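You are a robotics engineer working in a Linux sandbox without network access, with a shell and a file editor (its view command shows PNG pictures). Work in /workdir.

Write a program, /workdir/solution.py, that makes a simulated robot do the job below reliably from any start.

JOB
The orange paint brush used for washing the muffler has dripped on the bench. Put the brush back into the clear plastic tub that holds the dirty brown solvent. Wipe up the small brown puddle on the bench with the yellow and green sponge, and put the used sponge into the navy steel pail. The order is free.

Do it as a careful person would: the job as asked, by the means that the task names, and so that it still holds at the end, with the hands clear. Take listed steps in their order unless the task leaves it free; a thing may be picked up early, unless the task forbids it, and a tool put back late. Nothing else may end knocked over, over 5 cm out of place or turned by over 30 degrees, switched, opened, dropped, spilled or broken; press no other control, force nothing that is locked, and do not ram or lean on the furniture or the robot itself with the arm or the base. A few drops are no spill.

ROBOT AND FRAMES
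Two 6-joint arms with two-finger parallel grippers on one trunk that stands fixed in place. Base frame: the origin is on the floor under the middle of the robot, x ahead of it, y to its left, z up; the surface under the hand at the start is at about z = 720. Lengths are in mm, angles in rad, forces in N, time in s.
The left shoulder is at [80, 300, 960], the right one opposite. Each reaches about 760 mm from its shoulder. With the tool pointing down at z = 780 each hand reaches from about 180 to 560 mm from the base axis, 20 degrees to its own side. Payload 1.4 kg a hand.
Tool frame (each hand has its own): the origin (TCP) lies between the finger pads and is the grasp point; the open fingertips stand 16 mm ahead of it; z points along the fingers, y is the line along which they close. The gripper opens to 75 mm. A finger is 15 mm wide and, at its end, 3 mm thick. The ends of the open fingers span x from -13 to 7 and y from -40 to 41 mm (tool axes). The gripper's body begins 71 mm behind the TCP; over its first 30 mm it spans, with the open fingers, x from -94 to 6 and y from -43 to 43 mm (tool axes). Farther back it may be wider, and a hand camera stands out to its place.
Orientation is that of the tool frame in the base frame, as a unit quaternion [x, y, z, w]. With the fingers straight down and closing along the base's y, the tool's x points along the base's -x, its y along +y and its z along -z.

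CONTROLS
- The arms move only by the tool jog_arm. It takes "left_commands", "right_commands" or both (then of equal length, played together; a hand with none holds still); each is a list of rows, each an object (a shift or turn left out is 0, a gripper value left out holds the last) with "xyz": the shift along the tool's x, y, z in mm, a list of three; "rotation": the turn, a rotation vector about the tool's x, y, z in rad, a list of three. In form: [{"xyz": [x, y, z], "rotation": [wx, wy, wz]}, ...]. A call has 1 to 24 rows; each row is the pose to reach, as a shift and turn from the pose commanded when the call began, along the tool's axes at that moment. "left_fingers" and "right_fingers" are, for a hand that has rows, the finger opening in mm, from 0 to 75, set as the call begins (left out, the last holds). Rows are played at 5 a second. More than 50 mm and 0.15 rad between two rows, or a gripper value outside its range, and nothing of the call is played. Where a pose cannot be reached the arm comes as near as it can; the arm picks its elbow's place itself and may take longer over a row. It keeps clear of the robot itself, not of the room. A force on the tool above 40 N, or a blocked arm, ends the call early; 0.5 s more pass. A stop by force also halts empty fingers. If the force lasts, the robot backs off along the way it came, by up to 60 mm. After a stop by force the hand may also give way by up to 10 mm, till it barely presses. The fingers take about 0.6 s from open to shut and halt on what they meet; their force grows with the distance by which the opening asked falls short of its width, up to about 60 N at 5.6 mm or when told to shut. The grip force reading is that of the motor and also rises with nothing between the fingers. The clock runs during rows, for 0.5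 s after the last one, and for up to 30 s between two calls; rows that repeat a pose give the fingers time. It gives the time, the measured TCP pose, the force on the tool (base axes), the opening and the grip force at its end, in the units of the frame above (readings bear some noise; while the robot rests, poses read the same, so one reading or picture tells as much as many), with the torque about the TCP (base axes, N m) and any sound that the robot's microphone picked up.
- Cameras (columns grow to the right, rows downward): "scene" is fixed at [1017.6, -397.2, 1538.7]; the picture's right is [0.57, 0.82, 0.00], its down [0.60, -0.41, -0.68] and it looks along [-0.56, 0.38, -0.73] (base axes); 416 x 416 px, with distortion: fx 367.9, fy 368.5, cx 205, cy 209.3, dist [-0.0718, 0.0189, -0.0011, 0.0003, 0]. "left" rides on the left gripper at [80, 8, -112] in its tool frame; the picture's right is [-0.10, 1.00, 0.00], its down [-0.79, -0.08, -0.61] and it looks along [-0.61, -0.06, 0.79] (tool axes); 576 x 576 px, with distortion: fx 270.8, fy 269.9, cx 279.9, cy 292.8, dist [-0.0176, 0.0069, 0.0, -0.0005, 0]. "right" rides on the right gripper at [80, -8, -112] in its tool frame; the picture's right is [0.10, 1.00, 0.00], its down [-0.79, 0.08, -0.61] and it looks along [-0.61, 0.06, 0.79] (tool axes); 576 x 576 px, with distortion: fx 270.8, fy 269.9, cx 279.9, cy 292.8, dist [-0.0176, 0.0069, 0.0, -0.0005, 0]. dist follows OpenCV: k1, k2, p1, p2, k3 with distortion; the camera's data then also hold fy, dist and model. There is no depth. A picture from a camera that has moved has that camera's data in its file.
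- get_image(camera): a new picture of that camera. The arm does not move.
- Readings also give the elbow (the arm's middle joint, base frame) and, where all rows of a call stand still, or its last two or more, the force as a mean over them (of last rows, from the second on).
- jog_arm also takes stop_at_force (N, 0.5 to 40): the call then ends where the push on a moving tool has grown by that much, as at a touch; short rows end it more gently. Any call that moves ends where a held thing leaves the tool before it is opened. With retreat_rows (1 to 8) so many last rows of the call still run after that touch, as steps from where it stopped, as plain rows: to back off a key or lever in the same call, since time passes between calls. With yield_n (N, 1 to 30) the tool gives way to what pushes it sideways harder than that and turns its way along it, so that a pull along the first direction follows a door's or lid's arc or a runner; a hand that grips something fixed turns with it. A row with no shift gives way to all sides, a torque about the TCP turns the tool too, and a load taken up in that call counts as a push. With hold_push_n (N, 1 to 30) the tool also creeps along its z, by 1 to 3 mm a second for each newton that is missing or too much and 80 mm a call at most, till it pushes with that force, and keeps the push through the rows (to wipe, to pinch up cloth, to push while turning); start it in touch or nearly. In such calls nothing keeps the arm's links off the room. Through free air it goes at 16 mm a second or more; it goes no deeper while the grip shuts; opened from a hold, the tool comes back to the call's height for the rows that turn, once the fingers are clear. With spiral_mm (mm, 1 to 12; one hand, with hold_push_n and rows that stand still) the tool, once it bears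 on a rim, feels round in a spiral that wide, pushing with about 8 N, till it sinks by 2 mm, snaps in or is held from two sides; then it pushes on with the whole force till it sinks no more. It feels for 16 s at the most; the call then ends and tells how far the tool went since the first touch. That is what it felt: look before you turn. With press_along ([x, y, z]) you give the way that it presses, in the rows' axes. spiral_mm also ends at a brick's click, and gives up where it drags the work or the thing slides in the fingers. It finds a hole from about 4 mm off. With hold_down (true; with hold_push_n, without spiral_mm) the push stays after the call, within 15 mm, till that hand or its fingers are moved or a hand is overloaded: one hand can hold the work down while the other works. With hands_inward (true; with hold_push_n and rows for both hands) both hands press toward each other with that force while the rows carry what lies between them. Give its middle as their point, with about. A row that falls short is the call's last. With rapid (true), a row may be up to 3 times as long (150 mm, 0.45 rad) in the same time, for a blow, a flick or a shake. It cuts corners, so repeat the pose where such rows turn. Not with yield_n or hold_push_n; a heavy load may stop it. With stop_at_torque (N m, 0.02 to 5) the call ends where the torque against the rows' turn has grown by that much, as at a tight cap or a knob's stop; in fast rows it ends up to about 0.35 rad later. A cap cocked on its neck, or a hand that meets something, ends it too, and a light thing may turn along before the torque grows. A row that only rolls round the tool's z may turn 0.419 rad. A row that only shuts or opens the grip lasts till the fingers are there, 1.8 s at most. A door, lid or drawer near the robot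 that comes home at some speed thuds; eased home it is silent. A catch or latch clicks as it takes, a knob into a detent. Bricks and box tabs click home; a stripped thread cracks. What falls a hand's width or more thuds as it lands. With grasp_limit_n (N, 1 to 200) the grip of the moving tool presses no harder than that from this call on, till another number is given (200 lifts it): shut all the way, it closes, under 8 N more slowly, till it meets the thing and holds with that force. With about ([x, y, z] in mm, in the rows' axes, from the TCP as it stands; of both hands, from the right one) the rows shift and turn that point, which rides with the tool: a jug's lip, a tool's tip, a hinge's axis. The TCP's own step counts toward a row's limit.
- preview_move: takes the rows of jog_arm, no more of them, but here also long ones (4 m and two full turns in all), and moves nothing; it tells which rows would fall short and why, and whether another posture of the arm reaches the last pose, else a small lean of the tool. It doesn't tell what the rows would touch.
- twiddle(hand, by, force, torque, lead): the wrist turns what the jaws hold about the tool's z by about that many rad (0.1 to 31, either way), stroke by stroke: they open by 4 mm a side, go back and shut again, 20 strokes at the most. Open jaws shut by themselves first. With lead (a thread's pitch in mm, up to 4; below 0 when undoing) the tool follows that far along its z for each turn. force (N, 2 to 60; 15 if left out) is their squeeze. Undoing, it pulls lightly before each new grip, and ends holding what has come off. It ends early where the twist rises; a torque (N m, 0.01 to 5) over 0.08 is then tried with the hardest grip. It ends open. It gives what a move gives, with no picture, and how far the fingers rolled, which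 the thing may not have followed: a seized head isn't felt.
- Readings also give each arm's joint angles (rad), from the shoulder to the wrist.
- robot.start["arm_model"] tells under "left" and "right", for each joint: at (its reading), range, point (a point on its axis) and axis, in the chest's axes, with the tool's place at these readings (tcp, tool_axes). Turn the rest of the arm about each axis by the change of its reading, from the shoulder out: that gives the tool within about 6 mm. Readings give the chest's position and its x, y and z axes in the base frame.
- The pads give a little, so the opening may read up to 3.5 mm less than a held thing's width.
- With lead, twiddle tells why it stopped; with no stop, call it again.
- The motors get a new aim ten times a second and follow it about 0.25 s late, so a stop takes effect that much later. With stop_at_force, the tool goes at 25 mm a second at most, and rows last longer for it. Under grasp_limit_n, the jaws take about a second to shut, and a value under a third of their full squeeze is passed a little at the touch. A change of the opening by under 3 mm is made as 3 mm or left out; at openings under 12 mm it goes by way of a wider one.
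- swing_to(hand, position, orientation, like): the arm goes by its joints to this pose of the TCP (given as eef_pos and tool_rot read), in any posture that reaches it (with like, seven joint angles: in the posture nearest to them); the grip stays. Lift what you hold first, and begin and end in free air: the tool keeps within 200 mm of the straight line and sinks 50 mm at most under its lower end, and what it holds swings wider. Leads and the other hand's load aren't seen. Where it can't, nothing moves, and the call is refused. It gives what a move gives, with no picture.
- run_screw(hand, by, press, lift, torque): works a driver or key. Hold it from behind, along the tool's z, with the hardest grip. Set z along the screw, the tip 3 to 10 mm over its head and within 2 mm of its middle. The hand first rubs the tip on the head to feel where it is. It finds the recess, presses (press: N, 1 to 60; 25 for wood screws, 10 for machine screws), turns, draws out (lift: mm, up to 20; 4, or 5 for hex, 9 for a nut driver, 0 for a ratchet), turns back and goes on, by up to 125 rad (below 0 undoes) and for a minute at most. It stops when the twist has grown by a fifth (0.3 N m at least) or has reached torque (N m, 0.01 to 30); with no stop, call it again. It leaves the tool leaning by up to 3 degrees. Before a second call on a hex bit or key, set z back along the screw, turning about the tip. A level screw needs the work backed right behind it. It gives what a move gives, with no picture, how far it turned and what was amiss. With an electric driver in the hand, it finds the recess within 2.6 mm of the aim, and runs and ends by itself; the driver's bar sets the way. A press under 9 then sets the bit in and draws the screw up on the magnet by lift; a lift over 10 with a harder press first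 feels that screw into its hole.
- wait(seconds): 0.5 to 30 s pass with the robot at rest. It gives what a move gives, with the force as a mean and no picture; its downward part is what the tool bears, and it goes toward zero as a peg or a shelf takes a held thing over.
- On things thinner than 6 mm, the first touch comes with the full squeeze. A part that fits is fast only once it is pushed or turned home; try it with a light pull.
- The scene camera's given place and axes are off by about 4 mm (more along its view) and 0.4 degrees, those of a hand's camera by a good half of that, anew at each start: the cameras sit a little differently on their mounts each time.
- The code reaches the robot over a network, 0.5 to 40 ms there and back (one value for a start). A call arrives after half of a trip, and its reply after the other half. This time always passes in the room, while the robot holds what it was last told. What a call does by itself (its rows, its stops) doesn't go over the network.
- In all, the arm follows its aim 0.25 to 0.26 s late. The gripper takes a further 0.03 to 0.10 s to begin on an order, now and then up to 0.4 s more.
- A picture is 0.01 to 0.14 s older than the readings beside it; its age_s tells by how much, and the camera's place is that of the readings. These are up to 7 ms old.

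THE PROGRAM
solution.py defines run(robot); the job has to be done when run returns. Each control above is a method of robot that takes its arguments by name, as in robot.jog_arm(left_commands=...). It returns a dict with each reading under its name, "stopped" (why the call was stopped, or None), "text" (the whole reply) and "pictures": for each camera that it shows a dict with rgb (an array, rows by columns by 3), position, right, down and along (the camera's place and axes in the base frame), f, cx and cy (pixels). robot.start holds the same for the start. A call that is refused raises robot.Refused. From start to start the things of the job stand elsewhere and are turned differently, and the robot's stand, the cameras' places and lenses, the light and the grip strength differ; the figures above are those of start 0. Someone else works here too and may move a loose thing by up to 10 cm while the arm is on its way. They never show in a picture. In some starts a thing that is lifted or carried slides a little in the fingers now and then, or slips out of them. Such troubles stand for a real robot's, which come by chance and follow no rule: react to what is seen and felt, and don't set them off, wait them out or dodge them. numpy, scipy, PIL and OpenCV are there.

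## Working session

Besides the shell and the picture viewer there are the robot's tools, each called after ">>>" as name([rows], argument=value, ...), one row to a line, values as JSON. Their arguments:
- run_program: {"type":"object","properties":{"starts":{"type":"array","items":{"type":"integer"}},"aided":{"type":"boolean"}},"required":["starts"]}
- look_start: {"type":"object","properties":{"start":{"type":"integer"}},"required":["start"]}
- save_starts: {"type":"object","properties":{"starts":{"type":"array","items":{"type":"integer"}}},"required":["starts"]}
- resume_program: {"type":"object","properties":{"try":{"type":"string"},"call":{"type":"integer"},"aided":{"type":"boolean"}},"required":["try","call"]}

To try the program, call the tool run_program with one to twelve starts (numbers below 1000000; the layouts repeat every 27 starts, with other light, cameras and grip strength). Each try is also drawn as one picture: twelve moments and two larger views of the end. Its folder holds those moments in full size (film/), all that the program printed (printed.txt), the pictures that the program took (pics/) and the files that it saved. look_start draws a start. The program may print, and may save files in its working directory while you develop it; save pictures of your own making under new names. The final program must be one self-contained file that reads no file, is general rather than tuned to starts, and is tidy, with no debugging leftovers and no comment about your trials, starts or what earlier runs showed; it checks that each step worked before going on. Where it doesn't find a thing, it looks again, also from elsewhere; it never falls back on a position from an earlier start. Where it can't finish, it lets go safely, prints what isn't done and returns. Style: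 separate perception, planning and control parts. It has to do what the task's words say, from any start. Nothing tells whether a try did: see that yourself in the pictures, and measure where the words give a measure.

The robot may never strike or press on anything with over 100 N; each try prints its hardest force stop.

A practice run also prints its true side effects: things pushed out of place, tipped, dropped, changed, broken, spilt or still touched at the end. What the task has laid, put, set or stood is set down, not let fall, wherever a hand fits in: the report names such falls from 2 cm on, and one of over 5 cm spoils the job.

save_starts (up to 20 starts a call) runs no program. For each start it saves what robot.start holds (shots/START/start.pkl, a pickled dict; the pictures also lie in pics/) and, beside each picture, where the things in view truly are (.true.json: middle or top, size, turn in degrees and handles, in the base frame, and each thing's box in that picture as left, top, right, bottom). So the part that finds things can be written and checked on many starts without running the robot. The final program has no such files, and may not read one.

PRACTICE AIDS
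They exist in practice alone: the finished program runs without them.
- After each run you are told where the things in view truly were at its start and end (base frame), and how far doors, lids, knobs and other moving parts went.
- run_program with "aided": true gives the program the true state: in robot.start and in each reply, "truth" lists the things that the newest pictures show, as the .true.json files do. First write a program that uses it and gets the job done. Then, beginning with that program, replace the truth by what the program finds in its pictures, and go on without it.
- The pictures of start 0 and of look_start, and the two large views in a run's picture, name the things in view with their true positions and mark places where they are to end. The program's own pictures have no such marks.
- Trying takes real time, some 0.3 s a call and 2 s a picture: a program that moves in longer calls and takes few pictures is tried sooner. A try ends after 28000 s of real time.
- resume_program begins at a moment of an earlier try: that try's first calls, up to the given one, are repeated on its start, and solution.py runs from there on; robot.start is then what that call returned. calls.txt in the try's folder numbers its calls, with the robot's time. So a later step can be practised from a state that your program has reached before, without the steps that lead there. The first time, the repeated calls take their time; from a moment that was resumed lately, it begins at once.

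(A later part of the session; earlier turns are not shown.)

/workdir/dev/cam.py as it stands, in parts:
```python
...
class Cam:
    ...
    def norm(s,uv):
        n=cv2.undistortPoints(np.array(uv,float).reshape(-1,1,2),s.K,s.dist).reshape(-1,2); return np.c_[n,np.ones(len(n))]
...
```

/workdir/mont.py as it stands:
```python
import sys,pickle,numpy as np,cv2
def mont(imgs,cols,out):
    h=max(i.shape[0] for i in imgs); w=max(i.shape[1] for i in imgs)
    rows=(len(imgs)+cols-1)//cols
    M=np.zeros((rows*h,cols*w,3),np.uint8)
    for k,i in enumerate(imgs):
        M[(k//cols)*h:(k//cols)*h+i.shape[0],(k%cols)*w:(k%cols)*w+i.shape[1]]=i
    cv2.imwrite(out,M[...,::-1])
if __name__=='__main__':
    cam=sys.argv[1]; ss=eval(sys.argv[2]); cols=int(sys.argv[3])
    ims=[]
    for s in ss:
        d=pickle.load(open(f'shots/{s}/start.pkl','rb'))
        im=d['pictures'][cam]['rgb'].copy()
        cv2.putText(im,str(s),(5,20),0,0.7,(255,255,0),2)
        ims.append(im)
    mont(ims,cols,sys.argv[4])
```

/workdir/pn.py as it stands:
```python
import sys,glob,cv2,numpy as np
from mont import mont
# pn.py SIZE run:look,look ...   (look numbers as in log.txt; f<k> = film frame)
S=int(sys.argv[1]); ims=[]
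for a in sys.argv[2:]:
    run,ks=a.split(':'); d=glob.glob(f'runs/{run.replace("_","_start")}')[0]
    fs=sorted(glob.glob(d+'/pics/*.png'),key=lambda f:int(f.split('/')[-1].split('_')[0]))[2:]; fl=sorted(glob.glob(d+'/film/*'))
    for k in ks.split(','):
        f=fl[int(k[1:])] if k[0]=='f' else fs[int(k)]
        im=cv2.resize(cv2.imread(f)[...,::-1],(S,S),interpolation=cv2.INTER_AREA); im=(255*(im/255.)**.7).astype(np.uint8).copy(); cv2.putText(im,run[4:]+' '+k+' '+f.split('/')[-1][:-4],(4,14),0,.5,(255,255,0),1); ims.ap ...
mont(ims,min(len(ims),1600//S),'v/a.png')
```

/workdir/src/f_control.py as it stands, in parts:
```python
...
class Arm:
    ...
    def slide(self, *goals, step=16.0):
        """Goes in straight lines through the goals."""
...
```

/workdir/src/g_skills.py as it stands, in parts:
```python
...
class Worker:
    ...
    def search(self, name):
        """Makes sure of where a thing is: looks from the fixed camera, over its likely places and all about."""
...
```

```bash
cd /workdir && awk 'NR>60' runs/037_start16223/log.txt | cut -c1-290 | sed 's/| *\(pail\|tub\) \[[^|]*//g' | head -150
```

```text
  LOOK 17 left R1.5/2.3 brush [ 430.4 -130.4  726. ] y-73 a0.99 s1.00 e1.9 d[-2.6 -0.4]
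    l t84.0 close_in>close_in>travel>swing n3 R2.0 pos [ 426.1 -111.   777.2] err [ 2.1 -1.9 10.2] F [0.9, 0.3, 1.9] w 50.0 g 0.1  
  LOOK 18 left R1.2/2.0 brush [ 424.6 -128.7  726. ] y-73 a0.86 s1.00 e2.0 d[-8.4  1.3]
  = drift [ 3.7 -4.4]
    l t86.1 __enter__>lowered>follow>slide n4 R2.8 pos [ 423.4 -111.3  749.9] err [ 3.8 -1.5  7.9] F [1.0, -0.9, 1.1] w 50.0 g 0.0  
    l t87.4 __enter__>lowered>follow>slide n4 R1.6 pos [ 422.5 -111.2  734.1] err [ 4.6 -1.  11. ] F [-0.2, 1.4, 2.8] w 50.0 g 0.0  
    l t90.0 g>take>grip>fingers n3 R4.4 pos [ 420.7 -112.9  733.7] err [ 2.8 -2.7 10.6] F [-2.9, 4.1, 2.4] w 15.7 g 27.9  
    l t91.9 __exit__>lowered>nudge>slide n7 R4.0 pos [ 415.4 -106.2  761.9] err [ -2.6   4.  -13.2] F [2.3, -1.4, -2.0] w 15.7 g 27.4  
  LOOK 19 left R1.4/2.1 
      held brush [-19.2  -1.6  12.7] pitch 15.6 load [ 417.7 -125.   753.5] truth {'centre': [425.0, -124.0, 752.0], 'size': [187.0, 28.0, 12.0], 'yaw': -70.0, 'tilt': 2}
>> lean_brush t92
  plan tub ('left', array([441.6, 196.4, 776.5]), 'lean 5', 'cost 0.0') 0.0s
    l t94.2 close_in>close_in>travel>swing n22 R3.4 pos [436.1 -47.1 786.5] err [0. 0. 0.] F [-3.7, 3.1, 0.8] w 0.0 g 5.5 stopped in row 5 (left hand): the held thing left the tool; the commanded pose is now the measured one 
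<< lean_brush EXC Setback the left arm stopped: stopped in row 5 (left hand): the held thing left the tool; the commanded pose is now the measured one
<< return_brush EXC Setback the left arm stopped: stopped in row 5 (left hand): the held thing left the tool; the commanded pose is now the measured one
    l t95.3 attempt>recover>grip>fingers n3 R2.3 pos [436.1 -47.3 786.5] err [-0.1 -0.2 -0. ] F [-3.6, 4.3, 0.0] w 0.0 g 5.0  
    l t96.8 attempt>recover>open_to>fingers n3 R2.4 pos [437.  -48.7 788.4] err [ 0.9 -1.6  1.9] F [-4.5, 4.5, 0.4] w 49.7 g 0.0  
>> return_brush t97
  LOOK 20 scene R1.2/1.4 pail [ 758.3 -250.3  720. ] y40 a1.00 s1.00 e4.8 d[-7.7  5.7] | sponge [667.6  11.6 736. ] y103 a0.98 s1.00 e5.5 d[-11.4   3.6]
    l t101.0 use>park>travel>swing n17 R6.1 pos [325.  337.8 921.9] err [ 5.  -2.2 -3.1] F [3.4, -0.8, 0.5] w 49.7 g 0.1  
    r t103.9 views_of>view_from>travel>swing n12 R5.0 pos [437.4 -73.3 877.7] err [ 0.4 -1.2  1.5] F [-6.0, -3.1, -0.6] w 49.7 g 0.0  
  LOOK 21 right R1.5/2.5 pail [ 751.9 -251.2  720. ] y38 a0.98 s0.33 e6.5 d[-14.1   4.8] | brush [432.2 -82.6 726. ] y-61 a0.99 s1.00 e2.1 d[-5.8  1.4] | sponge [670.   11.7 736. ] y98 a0.99 s0.44 e5.7 d[-9.   3.7]
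>> take brush t104
  plan brush ('left', array([422.6, -65.3, 736.2]), 'lean 10', 'cost 1.1') 0.0s
    r t107.9 use>park>travel>swing n12 R4.7 pos [ 321.4 -339.4  924.6] err [ 1.4  0.6 -0.4] F [3.1, -0.2, 0.7] w 49.7 g 0.0  
    l t111.8 close_in>close_in>travel>swing n17 R6.0 pos [423.7 -67.8 821.8] err [ 1.  -2.5  3.6] F [-5.7, 6.3, -0.3] w 49.7 g 0.1  
  LOOK 22 left R1.5/2.3 brush [434.1 -84.1 726. ] y-62 a0.99 s1.00 e1.9 d[-3.9 -0.1] | sponge [671.2  11.3 736. ] y101 a0.98 s0.46 e3.7 d[-7.8  3.3]
    l t113.8 close_in>close_in>travel>swing n3 R3.3 pos [426.6 -70.4 775.4] err [ 1.9 -3.7  7.2] F [1.0, -1.6, 1.3] w 49.7 g 0.1  
  LOOK 23 left R1.1/2.0 brush [433. -84. 726.] y-62 a0.99 s1.00 e1.7 d[-5. -0.] | sponge [672.2   9.1 736. ] y99 a0.95 s0.25 e5.8 d[-6.8  1.1]
  = drift [-2.9  1.6]
    l t116.0 __enter__>lowered>follow>slide n4 R2.6 pos [418.4 -63.5 743.3] err [-0.5 -2.2 -0.8] F [2.9, -2.6, 1.1] w 49.7 g 0.1  
    l t117.1 __enter__>lowered>follow>slide n3 R1.5 pos [420.6 -65.4 736.7] err [-0.7 -2.6  3.7] F [-3.8, 4.0, 1.4] w 49.7 g 0.1  
    l t119.6 g>take>grip>fingers n3 R3.5 pos [422.  -66.6 735.6] err [ 0.6 -3.8  2.6] F [-0.2, 1.8, 1.4] w 15.4 g 27.6  
    l t121.4 __exit__>lowered>nudge>slide n6 R3.2 pos [417.7 -61.9 762.9] err [ -3.6   1.  -13.9] F [2.6, -2.9, -0.9] w 15.4 g 26.7  
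  LOOK 24 left R1.3/2.2 sponge [666.6  10.9 736. ] y102 a0.98 s0.19 e6.4 d[-12.4   2.9]
      held brush [-15.7  -0.   12.7] pitch 10.6 load [425.8 -77.1 749.6] truth {'centre': [432.0, -79.0, 752.0], 'size': [187.0, 28.0, 12.0], 'yaw': -61.0, 'tilt': 2}
>> lean_brush t121
  plan tub ('left', array([447.1, 195.5, 777.6]), 'lean 10', 'cost 0.0') 0.0s
    l t126.8 close_in>close_in>travel>swing n20 R7.3 pos [433.6 196.5 897.9] err [ 1.  -3.  -7.7] F [2.5, -0.4, -0.8] w 15.4 g 27.8  
  LOOK 25 left R1.9/2.8 sponge [667.1  11.8 736. ] y100 a0.99 s1.00 e3.5 d[-11.9   3.8]
      held brush [-15.7  -0.   12.7] pitch 10.6 load [445.1 202.  883.8] truth {'centre': [452.0, 197.0, 886.0], 'size': [187.0, 28.0, 12.0], 'yaw': 25.0, 'tilt': 20}
  LOOK 26 scene R2.0/2.1 pail [ 754.5 -248.7  720. ] y36 a1.00 s1.00 e4.8 d[-11.5   7.3] | sponge [665.4  11.6 736. ] y103 a0.98 s1.00 e5.5 d[-13.6   3.6]
    l t129.1 close_in>close_in>travel>swing n4 R2.0 pos [450.  193.2 858.2] err [ 2.9 -2.3  2.6] F [0.3, 0.7, 2.2] w 15.4 g 27.6  
  LOOK 27 left R1.1/2.1 tub [469.4 211.6 720. ] y26 a1.00 s0.33 e2.9 d[-12.6   0.6] | sponge [666.8  12.  736. ] y100 a1.00 s1.00 e3.3 d[-12.2   4. ]
      held brush [-15.7  -0.   12.7] pitch 10.6 load [462.5 198.7 843.3] truth {'centre': [470.0, 194.0, 846.0], 'size': [187.0, 28.0, 12.0], 'yaw': 25.0, 'tilt': 19}
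  plan tub ('left', array([438. , 196.5, 777.6]), 'lean 10', 'cost 0.0') 0.0s
    l t131.0 close_in>close_in>travel>swing n2 R3.6 pos [437.6 195.2 847. ] err [-0.4 -1.3 -8.6] F [10.6, -1.1, -0.3] w 15.4 g 27.7  
  LOOK 28 left R1.1/2.0 tub [470.1 211.7 720. ] y25 a1.00 s0.26 e3.9 d[-11.9   0.7] | sponge [665.7  11.8 736. ] y99 a0.99 s1.00 e3.3 d[-13.3   3.8]
      held brush [-15.7  -0.   12.7] pitch 10.6 load [449.4 200.8 831.8] truth {'centre': [457.0, 196.0, 833.0], 'size': [187.0, 28.0, 12.0], 'yaw': 26.0, 'tilt': 21}
  = drift [-0.5  1.4]
    l t134.1 __enter__>lowered>follow>slide n8 R4.7 pos [442.5 195.3 803.2] err [ 3.9 -4.2  2.6] F [-0.4, -0.8, 0.9] w 15.4 g 27.1  
    l t135.6 __enter__>lowered>follow>slide n5 R3.0 pos [439.3 198.  776.4] err [ 5.1 -4.3  3.4] F [2.9, -1.1, 1.8] w 15.4 g 28.1  
    l t136.9 g>lean_brush>open_to>fingers n3 R3.6 pos [438.4 198.  775.7] err [ 4.2 -4.3  2.7] F [-1.0, -0.7, 0.3] w 35.3 g 0.1  
    l t139.6 __exit__>lowered>nudge>slide n11 R3.4 pos [432.8 199.4 855.8] err [-1.4 -2.9 -9.9] F [0.1, -0.1, -1.6] w 35.3 g 0.2  
<< return_brush False
>> return_brush t140
    l t140.7 views_of>view_from>travel>swing n3 R1.2 pos [484.9 214.8 903.3] err [ 1.9 -5.4  3.4] F [0.9, -0.4, 0.3] w 35.3 g 0.1  
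  LOOK 29 left R1.5/2.6 sponge [667.1  11.7 736. ] y100 a1.00 s1.00 e3.3 d[-11.9   3.7]
    l t144.9 views_of>view_from>travel>swing n13 R5.8 pos [480.2 199.  900. ] err [ 1.2 -2.1  0.1] F [-2.6, 0.7, -0.5] w 35.3 g 0.1  
  LOOK 30 left R1.5/2.6 sponge [665.8  12.6 736. ] y100 a0.99 s0.47 e5.3 d[-13.2   4.6]
  = find_anyhow ('[455.3 201.  763.1] y27 a0.93 s1.00 e2.9', 'pitch -18', {'name': 'orange paint brush', 'centre': [464.0, 199.0, 761.0], 'size': [187.0, 28.0, 12.0], 'yaw': 26.0, 'tilt': 22, 'foot_top_z': [721.0, 801.0]})
<< return_brush True
>> wipe_puddle t145
>> drag_sponge t145
  plan sponge ('left', array([663.4,  17.5, 753.9]), 'lean 50', 'cost 0.0') 15.2s
    l t176.2 close_in>close_in>open_to>fingers n3 R36.8 pos [480.7 198.4 898.9] err [ 1.7 -2.5 -0.7] F [2.5, -1.6, 1.4] w 24.5 g 0.1  
    l t178.8 close_in>close_in>travel>swing n10 R3.6 pos [663.1  16.5 837.7] err [-0.3 -0.9  1.8] F [-8.9, 4.9, 0.5] w 24.5 g 0.2  
  LOOK 31 left R1.3/2.5 sponge [665.8  12.6 736. ] y100 a1.00 s0.86 e1.8 d[-13.2   4.6]
    l t181.1 close_in>close_in>travel>swing n3 R3.2 pos [665.4  14.5 794.3] err [ 3.3 -3.8  8.4] F [1.7, -0.1, 2.1] w 24.5 g 0.2  
  LOOK 32 left R1.2/2.5 sponge [666.7  12.5 736. ] y100 a0.97 s1.00 e2.0 d[-12.3   4.5]
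  = drift [-1.4 -0.1]
    l t183.7 __enter__>lowered>follow>slide n5 R3.9 pos [660.9  17.  769.5] err [ 2.6 -4.9  8.7] F [-0.6, 0.2, 2.4] w 24.5 g 0.0  
    l t185.4 __enter__>lowered>follow>slide n6 R5.7 pos [673.8  12.1 753.6] err [ 14.9 -10.9  31.7] F [-9.2, 4.3, 6.5] w 24.5 g 0.0  
    l t188.3 g>drag_sponge>haul>slide n12 R9.9 pos [599.   19.6 757.1] err [ 43.3 -16.9  35.2] F [6.3, -2.1, 3.5] w 24.5 g 0.1  
    l t190.0 drag_sponge>haul>nudge>slide n6 R8.0 pos [536.9  30.5 732.7] err [0. 0. 0.] F [-0.2, -0.4, -0.9] w 24.5 g 0.1 stopped in row 6 (left hand): the force on the tool passed its limit at 40 N (the readings are from after the stop); the commanded pose is now the mea ['stops so far: 
    l t192.1 __exit__>lowered>nudge>slide n8 R5.7 pos [531.8  33.6 785.4] err [ -5.1   3.1 -11.6] F [0.2, 0.5, -2.3] w 24.5 g 0.0  ['stops so far: 1, the hardest at 40 N']
<< drag_sponge EXC Setback the left arm stopped: stopped in row 6 (left hand): the force on the tool passed its limit at 40 N (the readings are from after the stop); the commanded pose is now the measured one
<< wipe_puddle EXC Setback the left arm stopped: stopped in row 6 (left hand): the force on the tool passed its limit at 40 N (the readings are from after the stop); the commanded pose is now the measured one
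>> wipe_puddle t192
  LOOK 33 scene R1.6/1.8 pail [ 754.4 -248.4  720. ] y37 a1.00 s1.00 e4.8 d[-11.6   7.6] | sponge [557.8   8.  736. ] y94 a0.95 s0.90 e6.5 d[-29.2   3. ]
    l t193.6 views_of>view_from>travel>swing n4 R2.5 pos [528.1  28.5 884.4] err [2.3 1.7 2.3] F [-3.6, 2.1, -1.5] w 24.5 g 0.1  ['stops so far: 1, the hardest at 40 N']
  LOOK 34 left R1.8/3.3 sponge [579.2   8.2 750. ] y-84 a0.98 s1.00 e2.4 d[-7.8  3.2]
>> take sponge t194
  plan sponge ('left', array([577.8,  21.6, 768.2]), 'lean 45', 'cost 4.5') 0.3s
    l t197.0 close_in>close_in>open_to>fingers n3 R4.4 pos [528.8  29.4 884.9] err [2.7 2.6 2.6] F [-0.1, -0.4, 0.2] w 74.5 g 0.0  ['stops so far: 1, the hardest at 40 N']
    l t199.5 close_in>close_in>travel>swing n10 R2.6 pos [576.3  20.2 855.5] err [-1.5 -1.4  5.3] F [-0.6, 0.0, 1.1] w 74.5 g 0.0  ['stops so far: 1, the hardest at 40 N']
  LOOK 35 left R1.3/2.7 sponge [578.9   5.3 750. ] y-83 a0.98 s0.83 e2.4 d[-8.1  0.3]
    l t201.9 close_in>close_in>travel>swing n3 R2.8 pos [576.7  18.9 806.3] err [-0.6  0.3  6.1] F [0.4, -0.4, 0.8] w 74.5 g 0.2  ['stops so far: 1, the hardest at 40 N']
  LOOK 36 left R1.6/2.8 sponge [579.2   5.4 750. ] y97 a0.94 s1.00 e2.2 d[-7.8  0.4]
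  = drift [0.3 4. ]
    l t204.6 __enter__>lowered>follow>slide n5 R3.1 pos [578.   20.4 785. ] err [-0.4 -2.   7.9] F [5.1, -2.3, 1.1] w 74.5 g 0.1  ['stops so far: 1, the hardest at 40 N']
    l t205.9 __enter__>lowered>follow>slide n4 R2.6 pos [575.9  23.8 761.9] err [-2.5 -0.9  1.6] F [2.0, -0.8, 0.7] w 74.5 g 0.1  ['stops so far: 1, the hardest at 40 N']
    l t210.2 g>take>grip>fingers n3 R8.9 pos [578.   23.6 763.5] err [-0.3 -1.1  3.3] F [1.6, -1.1, 0.5] w 23.4 g 7.3  ['stops so far: 1, the hardest at 40 N']
    l t212.1 __exit__>lowered>nudge>slide n7 R6.3 pos [572.5  25.5 796. ] err [ -5.8   0.8 -15.5] F [0.9, -0.2, -2.5] w 23.4 g 8.1  ['stops so far: 1, the hardest at 40 N']
  LOOK 37 left R2.0/3.1 
      held sponge [-0.7 -0.  19.7] pitch -44.6 load [574.1  11.2 782.9] truth {'centre': [579.0, 8.0, 784.0]}
<< wipe_puddle False
>> wipe_puddle t212
  = wiping 1587 share 1.00 [96, 80]
>> wipe t212
    l t218.6 g>wipe>travel>swing n23 R18.2 pos [499.4  29.6 787.2] err [-3.6  3.  -8.3] F [3.4, -2.2, -1.5] w 23.4 g 7.5  ['stops so far: 1, the hardest at 40 N']
  LOOK 38 left R2.4/3.7 
      held sponge [-0.7 -0.  19.7] pitch -44.6 load [513.2  33.3 773.6] truth {'centre': [520.0, 30.0, 773.0]}
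    l t220.9 __enter__>lowered>follow>slide n3 R6.1 pos [503.2  26.5 788.5] err [-3.3  2.9  2. ] F [-4.2, 3.6, 1.5] w 23.4 g 8.4  ['stops so far: 1, the hardest at 40 N']
    l t222.6 __enter__>lowered>follow>slide n6 R5.6 pos [508.5  21.8 763. ] err [ 2.2 -1.9 13.4] F [-3.2, 1.3, 4.4] w 23.4 g 7.4  ['stops so far: 1, the hardest at 40 N']
    l t224.9 g>wipe>haul>slide n9 R7.2 pos [534.1 -59.6 763.9] err [ 6.3  6.5 14.4] F [-4.8, 8.5, 3.1] w 23.4 g 7.2  ['stops so far: 1, the hardest at 40 N']
    l t227.5 g>wipe>haul>slide n10 R7.9 pos [512.7   8.6 763. ] err [  9.7 -18.   13.4] F [2.6, -5.2, 0.6] w 23.4 g 7.1  ['stops so far: 1, the hardest at 40 N']
    l t228.6 wipe>haul>nudge>slide n3 R3.3 pos [506.3  28.7 762.7] err [ 10.2 -17.   13.2] F [3.6, -4.2, 1.4] w 23.4 g 7.5  ['stops so far: 1, the hardest at 40 N']
    l t229.7 wipe_puddle>g>wipe>slide n3 R3.9 pos [510.8  19.2 762.9] err [ 4.5 -4.5 13.4] F [-6.6, 6.6, 4.7] w 23.4 g 7.3  ['stops so far: 1, the hardest at 40 N']
    l t231.6 __exit__>lowered>nudge>slide n7 R5.7 pos [501.4  27.7 793.8] err [ -4.9   4.  -12.1] F [-0.2, -0.3, -3.4] w 23.4 g 7.6  ['stops so far: 1, the hardest at 40 N']
    l t236.4 g>wipe>travel>swing n21 R13.9 pos [564.5  -4.1 798. ] err [-2.8 -0.6  2.5] F [-6.8, 2.4, 0.9] w 23.4 g 7.7  ['stops so far: 1, the hardest at 40 N']
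  LOOK 39 left R1.6/2.9 
      held sponge [-0.7 -0.  19.7] pitch -44.6 load [568.3 -18.2 784.9] truth {'centre': [573.0, -22.0, 786.0]}
    l t238.8 __enter__>lowered>follow>slide n4 R6.8 pos [564.7  -1.9 777.3] err [-5.3  1.   1.3] F [-7.2, 2.1, 0.9] w 23.4 g 7.1  ['stops so far: 1, the hardest at 40 N']
    l t240.4 __enter__>lowered>follow>slide n5 R5.5 pos [571.5  -5.7 762.9] err [-1.  -1.2 12.7] F [-7.4, 3.0, 4.8] w 23.4 g 7.8  ['stops so far: 1, the hardest at 40 N']
    l t242.7 g>wipe>haul>slide n9 R6.6 pos [508.2 -26.8 762.8] err [18.2 -2.6 12.5] F [5.1, -1.4, 1.0] w 23.4 g 7.7  ['stops so far: 1, the hardest at 40 N']
    l t243.8 wipe>haul>nudge>slide n3 R4.5 pos [491.8 -30.6 762.7] err [18.7 -2.6 12.5] F [6.0, -1.6, 0.5] w 23.4 g 7.7  ['stops so far: 1, the hardest at 40 N']
    l t246.3 g>wipe>haul>slide n10 R7.4 pos [563.3 -12.2 763.1] err [-4.  -8.6 12.9] F [-8.7, 2.9, 3.1] w 23.4 g 7.7  ['stops so far: 1, the hardest at 40 N']
    l t247.2 wipe>haul>nudge>slide n2 R3.8 pos [569.7  -9.9 763.3] err [-3.8 -8.6 13. ] F [-10.7, 4.0, 3.8] w 23.4 g 7.2  ['stops so far: 1, the hardest at 40 N']
    l t248.2 wipe_puddle>g>wipe>slide n2 R2.6 pos [570.2 -10.6 763.1] err [-2.3 -6.1 12.9] F [-7.7, 3.2, 3.7] w 23.4 g 7.5  ['stops so far: 1, the hardest at 40 N']
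    l t250.1 __exit__>lowered>nudge>slide n7 R6.6 pos [565.2  -5.2 793.1] err [ -7.3  -0.7 -12.9] F [3.5, -2.5, -2.3] w 23.4 g 7.5  ['stops so far: 1, the hardest at 40 N']
<< wipe_puddle False
>> wipe_puddle t250
    l t254.4 views_of>view_from>travel>swing n19 R13.5 pos [523.2  34.7 875.7] err [-0.9  2.1 -8.5] F [3.0, -1.3, -0.8] w 23.4 g 7.3  ['stops so far: 1, the hardest at 40 N']
  LOOK 40 left R1.9/3.3 pail [ 755.8 -246.8  720. ] y38 a0.97 s0.78 e8.5 d[-10.2   9.2]
      held sponge [-0.7 -0.  19.7] pitch -44.6 load [531.5  29.4 858.5] truth {'centre': [537.0, 28.0, 859.0]}
    l t259.2 views_of>view_from>travel>swing n15 R14.2 pos [480.  -27.4 876.1] err [-2.1  2.2 -8.2] F [1.7, -1.0, -0.4] w 23.4 g 7.1  ['stops so far: 1, the hardest at 40 N']
  LOOK 41 left R1.6/3.2 
      held sponge [-0.7 -0.  19.7] pitch -44.6 load [487.7 -33.4 859. ] truth {'centre': [494.0, -35.0, 859.0]}
  = puddle_remains 0
<< wipe_puddle True
>> bin_sponge t259
>> lay t259
    l t264.8 g>lay>travel>swing n16 R15.3 pos [445.   13.  797.9] err [-2.1  0.7  2.3] F [-4.8, 0.7, 0.7] w 23.4 g 7.3  ['stops so far: 1, the hardest at 40 N']
  LOOK 42 left R2.6/4.2 
      held sponge [-0.7 -0.  19.7] pitch -44.6 load [438.3   0.3 784.4] truth {'centre': [446.0, -3.0, 785.0]}
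    l t267.5 __enter__>lowered>follow>slide n4 R8.2 pos [446.4  11.8 781.3] err [-2.9  0.1  5.1] F [-1.7, -0.3, 0.5] w 23.4 g 7.1  ['stops so far: 1, the hardest at 40 N']
    l t268.8 __enter__>lowered>follow>slide n4 R4.0 pos [449.8  11.  764.4] err [-0.2 -1.3 10. ] F [0.0, 0.5, 3.4] w 23.4 g 7.1  ['stops so far: 1, the hardest at 40 N']
    l t270.3 lay>let_go>open_to>fingers n3 R2.9 pos [448.8  12.3 760.2] err [-1.2  0.1  5.7] F [0.5, -0.3, 0.7] w 74.9 g 0.1  ['stops so far: 1, the hardest at 40 N']
    l t272.2 lay>let_go>nudge>slide n7 R2.4 pos [444.4  14.4 801.1] err [ -5.6   2.2 -10.2] F [-0.7, 0.6, -1.2] w 74.9 g 0.1  ['stops so far: 1, the hardest at 40 N']
    l t276.5 g>lay>let_go>fingers n3 R7.9 pos [446.2  13.2 807.3] err [-3.8  1.  -4. ] F [-1.9, 0.4, -1.1] w 20.6 g 0.1  ['stops so far: 1, the hardest at 40 N']
    l t278.1 lay>let_go>open_to>fingers n3 R1.9 pos [446.6  13.3 807.5] err [-3.4  1.1 -3.8] F [2.9, -1.2, -1.4] w 74.5 g 0.1  ['stops so far: 1, the hardest at 40 N']
    l t279.0 __exit__>lowered>nudge>slide n2 R1.3 pos [448.5  12.2 806.6] err [-1.5 -0.1  0.8] F [3.6, -1.0, 0.4] w 74.5 g 0.1  ['stops so far: 1, the hardest at 40 N']
    l t280.3 g>lay>rise>slide n4 R2.6 pos [446.5  13.6 842.2] err [-3.5  1.3 -8.6] F [0.6, -0.6, -1.1] w 74.5 g 0.0  ['stops so far: 1, the hardest at 40 N']
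  LOOK 43 left R1.1/3.1 sponge [442.2  -3.7 750. ] y59 a0.97 s1.00 e1.9 d[-6.8 -0.7]
<< bin_sponge False
>> bin_sponge t280
>> move_pail t280
  plan pail ('right', array([ 709.4, -251.7,  850. ]), 'lean 50', 'cost 0.0') 0.0s
    l t286.1 use>park>travel>swing n19 R5.6 pos [320.8 338.9 927.7] err [ 0.8 -1.1  2.7] F [3.3, 0.0, 0.1] w 74.5 g 0.0  ['stops so far: 1, the hardest at 40 N']
```

```bash
cd /workdir && python3 - <<'E'
import glob,re
import numpy as np
for d in sorted(glob.glob('runs/0[23]*/')):
    try: L=open(d+'log.txt').read().split('\n')
    except: continue
    for i,l in enumerate(L):
        if l.startswith('>> drag_sponge'):
            out=[]; sp=[]; lean=''; p0=None
            for k in L[i+1:]:
                if k.startswith('>>'): break
                m=re.search(r"plan sponge.*lean (\d+)",k)
                if m: lean=m[1]
                m=re.search(r'sponge \[(.*?)\] y(-?\d+)',k)
                if m and 'LOOK' in k and 'scene' not in k: sp.append((np.array(m[1].split(),float),int(m[2]),len(out)))
                m=re.search(r'(follow|haul|haul>nudge)>slide.*pos \[(.*?)\] err \[(.*?)\] F \[(.*?)\]',k)
                if m:
                    p=np.array(m[2].split(),float); e=np.array(m[3].split(),float)
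                    if m[1]=='follow': out=[]; p0=p
                    out.append('%.0f:z%.0f e%.0f/%.0f'%(np.linalg.norm((p-p0)[:2]),p[2],np.linalg.norm(e[:2]),e[2]))
            a=[s for s in sp if s[2]==0]; b=[s for s in sp if s[2]>0]
            print(d[5:-1].replace('_start',' '),'lean',lean,out,a and b and 'moved %.0f yaw %d>%d z%.0f'%(np.linalg.norm((a[-1][0]-b[0][0])[:2]),a[-1][1]%180,b[0][1]%180,b[0][0][2]))
E
```

```text
020 139 lean 45 ['0:z758 e13/28', '79:z758 e40/28', '117:z757 e42/27'] moved 148 yaw 111>112 z736
020 145 lean 35 ['0:z761 e11/30', '54:z760 e40/29', '94:z759 e41/29'] moved 119 yaw 79>79 z736
020 158 lean 50 ['0:z757 e15/35', '78:z756 e42/34', '118:z756 e44/34'] moved 145 yaw 100>97 z736
021 156 lean 40 ['0:z760 e14/35', '71:z759 e47/34'] []
022 149 lean 35 ['0:z760 e14/33', '49:z758 e42/31', '84:z758 e49/31'] moved 122 yaw 68>65 z736
025 2704 lean 45 ['0:z756 e14/32', '98:z748 e20/24', '119:z733 e19/8'] []
025 2704 lean 45 ['0:z757 e16/34', '75:z755 e44/31', '117:z755 e46/32'] moved 146 yaw 71>66 z736
025 2710 lean 40 ['0:z761 e14/36', '35:z761 e40/35', '68:z760 e47/35'] moved 99 yaw 79>84 z736
031 5404 lean 50 ['0:z758 e16/36', '77:z758 e42/36', '117:z758 e46/36'] moved 110 yaw 111>112 z736
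031 5410 lean 40 ['0:z760 e16/35', '35:z760 e43/34', '78:z760 e43/34'] moved 65 yaw 78>84 z736
031 5414 lean 35 ['0:z759 e13/32', '67:z758 e49/32', '110:z757 e55/31'] moved 112 yaw 68>68 z736
031 5421 lean 40 ['0:z760 e13/35', '70:z759 e47/34', '114:z759 e49/34'] moved 112 yaw 75>76 z736
031 5423 lean 50 ['0:z758 e16/36', '78:z759 e40/37', '116:z758 e43/36'] moved 113 yaw 100>101 z736
032 8104 lean 50 ['0:z758 e16/36', '77:z757 e44/35', '121:z757 e45/35'] moved 117 yaw 111>113 z736
034 13504 lean 50 ['0:z757 e15/35', '78:z757 e41/35', '115:z757 e46/35'] moved 110 yaw 112>114 z736
034 13510 lean 40 ['0:z759 e16/34', '29:z761 e33/36', '53:z759 e42/34'] moved 57 yaw 79>83 z736
034 13514 lean 35 ['0:z760 e13/33', '67:z759 e48/32', '110:z758 e53/31'] moved 112 yaw 67>68 z736
035 16204 lean 40 ['0:z757 e8/23', '86:z756 e27/21', '113:z755 e27/20'] moved 107 yaw 112>111 z736
035 16214 lean 25 ['0:z761 e14/26', '88:z757 e32/22', '118:z757 e35/22'] moved 109 yaw 66>69 z736
035 16221 lean 30 ['0:z761 e13/29', '80:z758 e35/25', '112:z757 e38/25'] moved 106 yaw 75>80 z736
035 16223 lean 40 ['0:z760 e11/26', '87:z758 e29/24', '117:z758 e29/24'] moved 106 yaw 99>102 z736
036 16223 lean 50 ['0:z757 e15/35', '79:z758 e41/36', '117:z758 e45/36'] moved 115 yaw 100>100 z736
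037 16204 lean 50 ['0:z757 e16/35', '75:z758 e45/36', '119:z757 e45/35'] moved 114 yaw 112>110 z736
037 16223 lean 50 ['0:z754 e18/32', '75:z757 e46/35', '138:z733 e0/0'] []
```

```bash
cd /workdir && python3 pn.py 520 037_16223:31,32,34
```

```text
(no output)
```

View /workdir/v/a.png

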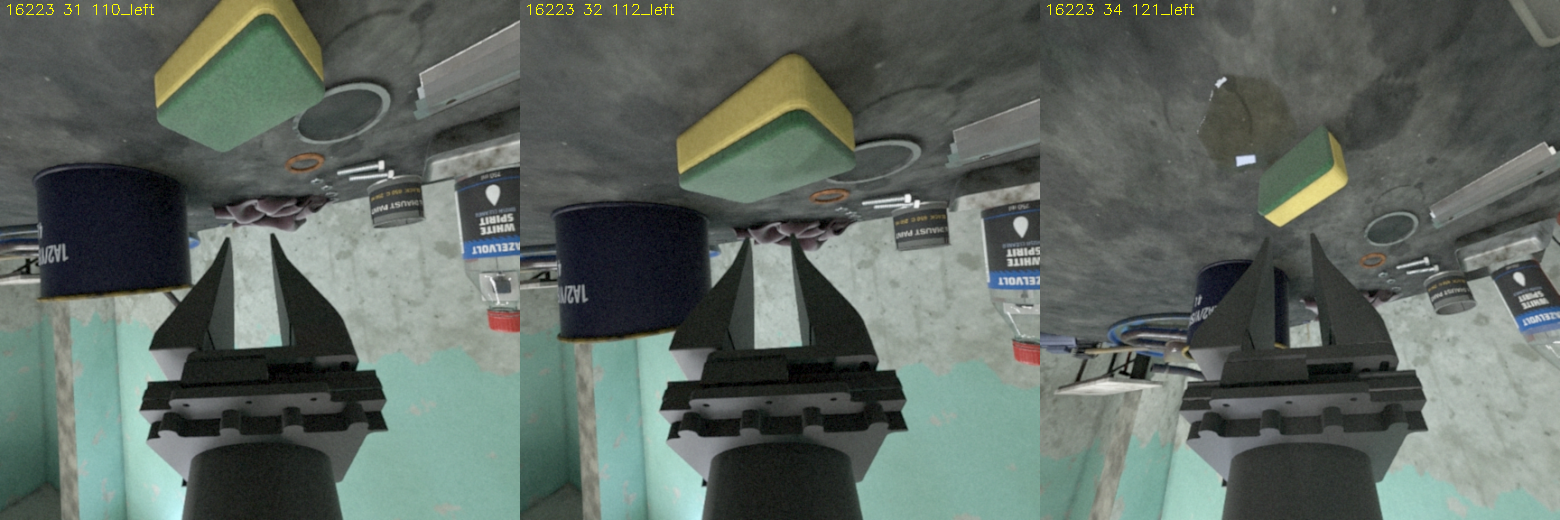

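```bash
cd /workdir && grep -n -A14 "def finger_corners" src/*.py; grep -n -A8 "def downward" src/a_geometry.py; for r in 035_start16223 036_start16223 031_start5423 034_start13510 025_start2704; do echo $r; grep -A14 -m1 ">> drag_sponge" runs/$r/log.txt | grep -v "open_to\|scene" | sed 's/\(pail\|tub\|brush\) \[[^|]*//g' | cut -c1-170; done
```

```text
src/a_geometry.py:162:def finger_corners(side, opening):
src/a_geometry.py-163-    """The corners of one wedge-shaped finger in the tool's axes: four at its tip, four at its root."""
src/a_geometry.py-164-    tip = [(x, side * (opening / 2 + y), FINGERTIP) for x in (-13.0, 7.0) for y in (0.0, 3.0)]
src/a_geometry.py-165-    root = [(x, side * (opening / 2 + y), -62.0) for x in (-90.0, 7.0) for y in (0.0, 28.0)]
src/a_geometry.py-166-    return np.array(tip + root)
src/a_geometry.py-167-
src/a_geometry.py-168-
95:def downward(yaw=0.0, lean=0.0, side_lean=0.0):
96-    """Tool axes with the fingers down, the hand camera facing along yaw, leaning forward."""
97-    return turn("z", yaw) @ turn("x", side_lean) @ turn("y", math.pi - lean)
98-
99-
100-def arm_base(hand):
101-    return np.array([60.0, 300.0 * SIDE[hand], 960.0])
102-
103-
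035_start16223
>> drag_sponge t1330
  plan sponge ('left', array([670.8,   1.5, 762.3]), 'lean 40', 'cost 0.0') 20.6s
    l t1366.4 close_in>close_in>travel>swing n19 R4.5 pos [671.9   6.1 849.6] err [1.1 4.6 5.3] F [-8.5, 4.0, 0.6] w 0.0 g 43.0  
  LOOK 310 left R1.4/6.8 | sponge [668.8   9.  736. ] y100 a0.95 s1.00 e1.7 d[-10.2   1. ]
    l t1372.9 close_in>close_in>travel>swing n3 R5.8 pos [675.8   3.9 805.3] err [ 4.1  1.6 11. ] F [-5.1, 2.6, 1.5] w 0.0 g 42.7  
  LOOK 311 left R1.1/6.6 sponge [669.6   9.1 736. ] y99 a0.97 s0.79 e1.6 d[-9.4  1.1]
  = drift [ 3.4 -3.5]
    l t1379.9 __enter__>lowered>follow>slide n5 R6.9 pos [672.6   1.1 773.6] err [0.9 3.8 4.2] F [-8.0, 5.3, 2.2] w 0.0 g 43.5  
    l t1381.6 __enter__>lowered>follow>slide n6 R4.0 pos [685.6  -5.8 759.8] err [10.7 -0.9 25.7] F [-7.9, 4.2, 4.6] w 0.0 g 43.4  
    l t1384.6 g>drag_sponge>haul>slide n12 R7.9 pos [638.8  67.2 757.9] err [ 21.8 -19.8  23.8] F [4.3, -3.1, 1.7] w 0.0 g 43.3  
    l t1386.0 drag_sponge>haul>nudge>slide n4 R4.1 pos [622.1  92.2 758.5] err [ 22.3 -18.1  24.4] F [10.4, -6.8, 0.2] w 0.0 g 42.6  
    l t1387.5 drag_sponge>ease>nudge>slide n5 R4.4 pos [628.7  84.6 757.7] err [11.6 -2.4 23.6] F [-9.6, 4.5, 5.7] w 0.0 g 43.1  
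    l t1389.6 __exit__>lowered>nudge>slide n8 R6.7 pos [615.5  90.2 792.7] err [ -1.6   3.1 -11.1] F [2.1, -0.6, -1.2] w 0.0 g 43.3  
    l t1390.9 g>drag_sponge>rise>slide n4 R1.4 pos [615.2  90.5 837.4] err [ -1.9   3.5 -11.3] F [-4.4, 2.2, -2.1] w 0.0 g 43.3  
036_start16223
>> drag_sponge t23
  plan sponge ('left', array([671.3,  11.6, 753.9]), 'lean 50', 'cost 0.0') 16.8s
    r t56.0 use>park>travel>swing n11 R37.9 pos [ 320.2 -339.1  923.9] err [ 0.2  0.9 -1.1] F [3.1, 1.6, 1.8] w 74.9 g 0.1  
    l t61.9 close_in>close_in>travel>swing n19 R5.5 pos [672.6  12.4 843. ] err [1.4 0.7 7.1] F [-12.3, 6.6, -0.9] w 23.8 g 0.1  
  LOOK 7 left R1.7/2.1 sponge [674.8   9.4 736. ] y100 a0.99 s0.83 e1.8 d[-4.2  1.4]
    l t63.4 close_in>close_in>travel>swing n3 R2.1 pos [672.7  12.3 797.6] err [ 2.7  0.7 11.7] F [0.5, 0.2, 2.4] w 23.8 g 0.0  
  LOOK 8 left R1.2/1.5 sponge [675.3   9.7 736. ] y100 a0.98 s1.00 e1.9 d[-3.7  1.7]
  = drift [-0.4  0.5]
    l t65.3 __enter__>lowered>follow>slide n5 R4.2 pos [670.3  13.  771.3] err [ 2.8  1.2 10.4] F [-2.7, 1.3, 2.5] w 23.8 g 0.1  
    l t67.1 __enter__>lowered>follow>slide n6 R5.3 pos [682.1   6.7 757. ] err [14.8 -4.5 35.2] F [-7.6, 5.0, 6.1] w 23.8 g 0.2  
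    l t70.0 g>drag_sponge>haul>slide n12 R11.7 pos [610.7  41.2 757.8] err [ 37.7 -17.3  36. ] F [0.4, -0.2, 3.1] w 23.8 g 0.1  
    l t71.7 drag_sponge>haul>nudge>slide n6 R5.1 pos [576.   57.  757.8] err [ 40.4 -19.3  36. ] F [5.7, -3.5, 4.0] w 23.8 g 0.1  
    l t73.6 drag_sponge>ease>nudge>slide n7 R6.9 pos [586.5  52.4 754.9] err [13.5 -6.1 33. ] F [-8.1, 3.5, 8.0] w 23.8 g 0.1  
    l t75.9 __exit__>lowered>nudge>slide n9 R7.1 pos [569.2  60.6 782.5] err [ -3.8   2.1 -13.5] F [0.8, 0.8, -2.5] w 23.8 g 0.1  
031_start5423
>> drag_sponge t137
  plan sponge ('left', array([666.4,  11.6, 753.9]), 'lean 50', 'cost 0.0') 12.9s
    l t163.1 close_in>close_in>travel>swing n10 R3.7 pos [667.3  12.  841.8] err [0.9 0.4 6. ] F [-11.4, 5.6, 0.1] w 23.8 g 0.0  
  LOOK 28 left R1.5/2.4 sponge [672.1  10.  736. ] y100 a1.00 s0.89 e1.7
    l t165.2 close_in>close_in>travel>swing n3 R2.4 pos [671.   12.6 796.9] err [ 3.7  0.3 11. ] F [-2.9, 1.9, 1.6] w 23.8 g 0.1  
  LOOK 29 left R1.3/2.0 sponge [672.5  10.1 736. ] y100 a0.99 s1.00 e1.9
  = drift [ 0.6 -0.7]
    l t167.5 __enter__>lowered>follow>slide n5 R3.2 pos [669.7  12.5 774.6] err [ 5.1  1.1 13.8] F [1.3, 0.7, 1.4] w 23.8 g 0.0  
    l t169.2 __enter__>lowered>follow>slide n6 R7.6 pos [678.3   6.5 758.1] err [15.1 -4.1 36.2] F [-7.8, 4.2, 5.8] w 23.8 g 0.0  
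    l t172.1 g>drag_sponge>haul>slide n12 R15.2 pos [607.4  40.  758.6] err [ 36.3 -17.5  36.7] F [6.6, -3.6, 2.5] w 23.8 g 0.1  
    l t173.8 drag_sponge>haul>nudge>slide n6 R7.9 pos [573.8  55.7 757.9] err [ 39.  -19.2  36. ] F [6.4, -3.6, 3.6] w 23.8 g 0.1  
    l t175.8 drag_sponge>ease>nudge>slide n7 R10.6 pos [585.2  51.9 754.9] err [14.  -5.7 33. ] F [-6.8, 4.4, 7.7] w 23.8 g 0.2  
    l t178.1 __exit__>lowered>nudge>slide n9 R8.9 pos [569.6  58.9 785.5] err [-1.5  1.4 -9.9] F [6.5, -2.3, -2.4] w 23.8 g 0.1  
    l t179.4 g>drag_sponge>rise>slide n4 R1.9 pos [568.7  59.7 829.2] err [ -2.4   2.2 -11.2] F [-5.3, 2.8, -3.2] w 23.8 g 0.1  
034_start13510
>> drag_sponge t101
  plan sponge ('left', array([674.8, 196.9, 757.2]), 'lean 40', 'cost 0.0') 7.1s
    l t116.7 close_in>close_in>travel>swing n8 R3.3 pos [673.6 196.3 844. ] err [-1.3 -0.6  4.8] F [-8.2, 0.8, -0.3] w 24.1 g 0.0  
  LOOK 25 left R1.4/2.1 sponge [672.6 196.7 736. ] y79 a0.96 s0.93 e1.6
    l t118.6 close_in>close_in>travel>swing n3 R2.4 pos [676.7 196.2 797.8] err [ 2.2 -1.4  8.6] F [0.2, -0.2, 1.3] w 24.1 g 0.0  
  LOOK 26 left R1.5/2.3 sponge [672.6 196.9 736. ] y79 a0.97 s1.00 e1.6
  = drift [0.8 1.4]
    l t120.9 __enter__>lowered>follow>slide n5 R3.5 pos [674.6 197.9 772.7] err [ 1.4 -2.8  8.5] F [-7.1, -0.8, 1.2] w 24.1 g 0.1  
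    l t122.6 __enter__>lowered>follow>slide n6 R8.7 pos [688.4 195.8 759.4] err [14.5 -6.2 34.2] F [-3.3, 0.2, 6.2] w 24.1 g 0.2  
    l t124.8 g>drag_sponge>haul>slide n8 R8.7 pos [663.2 209.6 760.7] err [31.9 -8.8 35.5] F [1.5, -0.6, 3.6] w 24.1 g 0.1  
    l t126.4 drag_sponge>haul>nudge>slide n5 R6.7 pos [640.6 218.4 758.7] err [ 39.9 -12.1  33.5] F [6.9, -2.4, 2.8] w 24.1 g 0.0  
    l t128.1 drag_sponge>ease>nudge>slide n6 R6.8 pos [647.9 214.  758. ] err [16.6 -4.4 32.8] F [-6.9, 0.1, 5.5] w 24.1 g 0.1  
    l t130.4 __exit__>lowered>nudge>slide n9 R8.7 pos [627.2 218.5 786.3] err [ -4.1   0.1 -12.8] F [1.4, 0.4, -2.2] w 24.1 g 0.1  
    l t131.8 g>drag_sponge>rise>slide n4 R2.0 pos [617.9 219.9 836.8] err [ 1.5 -0.7 -7.3] F [8.6, -0.7, 0.4] w 24.1 g 0.0  
025_start2704
>> drag_sponge t298
  plan sponge ('left', array([670.5,  69.8, 755.5]), 'lean 45', 'cost 0.0') 3.1s
    l t309.4 close_in>close_in>travel>swing n10 R7.9 pos [670.9  71.3 844.1] err [0.4 1.4 6.6] F [-9.0, 4.2, -0.6] w 24.5 g 0.1  
  LOOK 61 left R1.7/3.0 sponge [677.5  69.3 736. ] y111 a1.00 s0.96 e1.6 d[-7.5 13.3]
    l t311.9 close_in>close_in>travel>swing n3 R7.2 pos [676.2  70.7 800.1] err [ 3.6 -0.7 12.5] F [0.7, -0.6, 2.0] w 24.5 g 0.0  
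  LOOK 62 left R1.8/3.0 sponge [678.4  69.5 736. ] y111 a0.98 s1.00 e1.8 d[-6.6 13.5]
  = drift [3.3 0.3]
    l t314.7 __enter__>lowered>follow>slide n5 R8.7 pos [674.3  71.7 769.8] err [ 1.  -1.   7.2] F [-6.1, 2.5, 1.6] w 24.5 g 0.0  
    l t316.4 __enter__>lowered>follow>slide n6 R14.0 pos [688.3  67.5 756.3] err [12.5 -5.6 32. ] F [-6.2, 2.7, 6.2] w 24.5 g 0.0  
    l t319.5 g>drag_sponge>haul>slide n12 R26.4 pos [590.4  78.  748.2] err [19.7 -5.2 23.9] F [4.0, -1.4, 2.6] w 24.5 g 0.0  
    l t320.8 drag_sponge>haul>nudge>slide n4 R10.7 pos [569.9  83.6 732.7] err [19.2 -2.3  8.4] F [8.7, -2.9, 1.2] w 24.5 g 0.1  
    l t323.1 __exit__>lowered>nudge>slide n9 R6.1 pos [548.3  90.2 786.1] err [ -2.4   4.3 -10.9] F [0.0, 0.1, -1.8] w 24.5 g 0.0  
    l t324.5 g>drag_sponge>rise>slide n4 R5.2 pos [550.   89.6 833. ] err [-0.7  3.7 -9. ] F [-3.4, 2.4, -2.1] w 24.5 g 0.1  
  LOOK 63 left R2.0/3.5 
```

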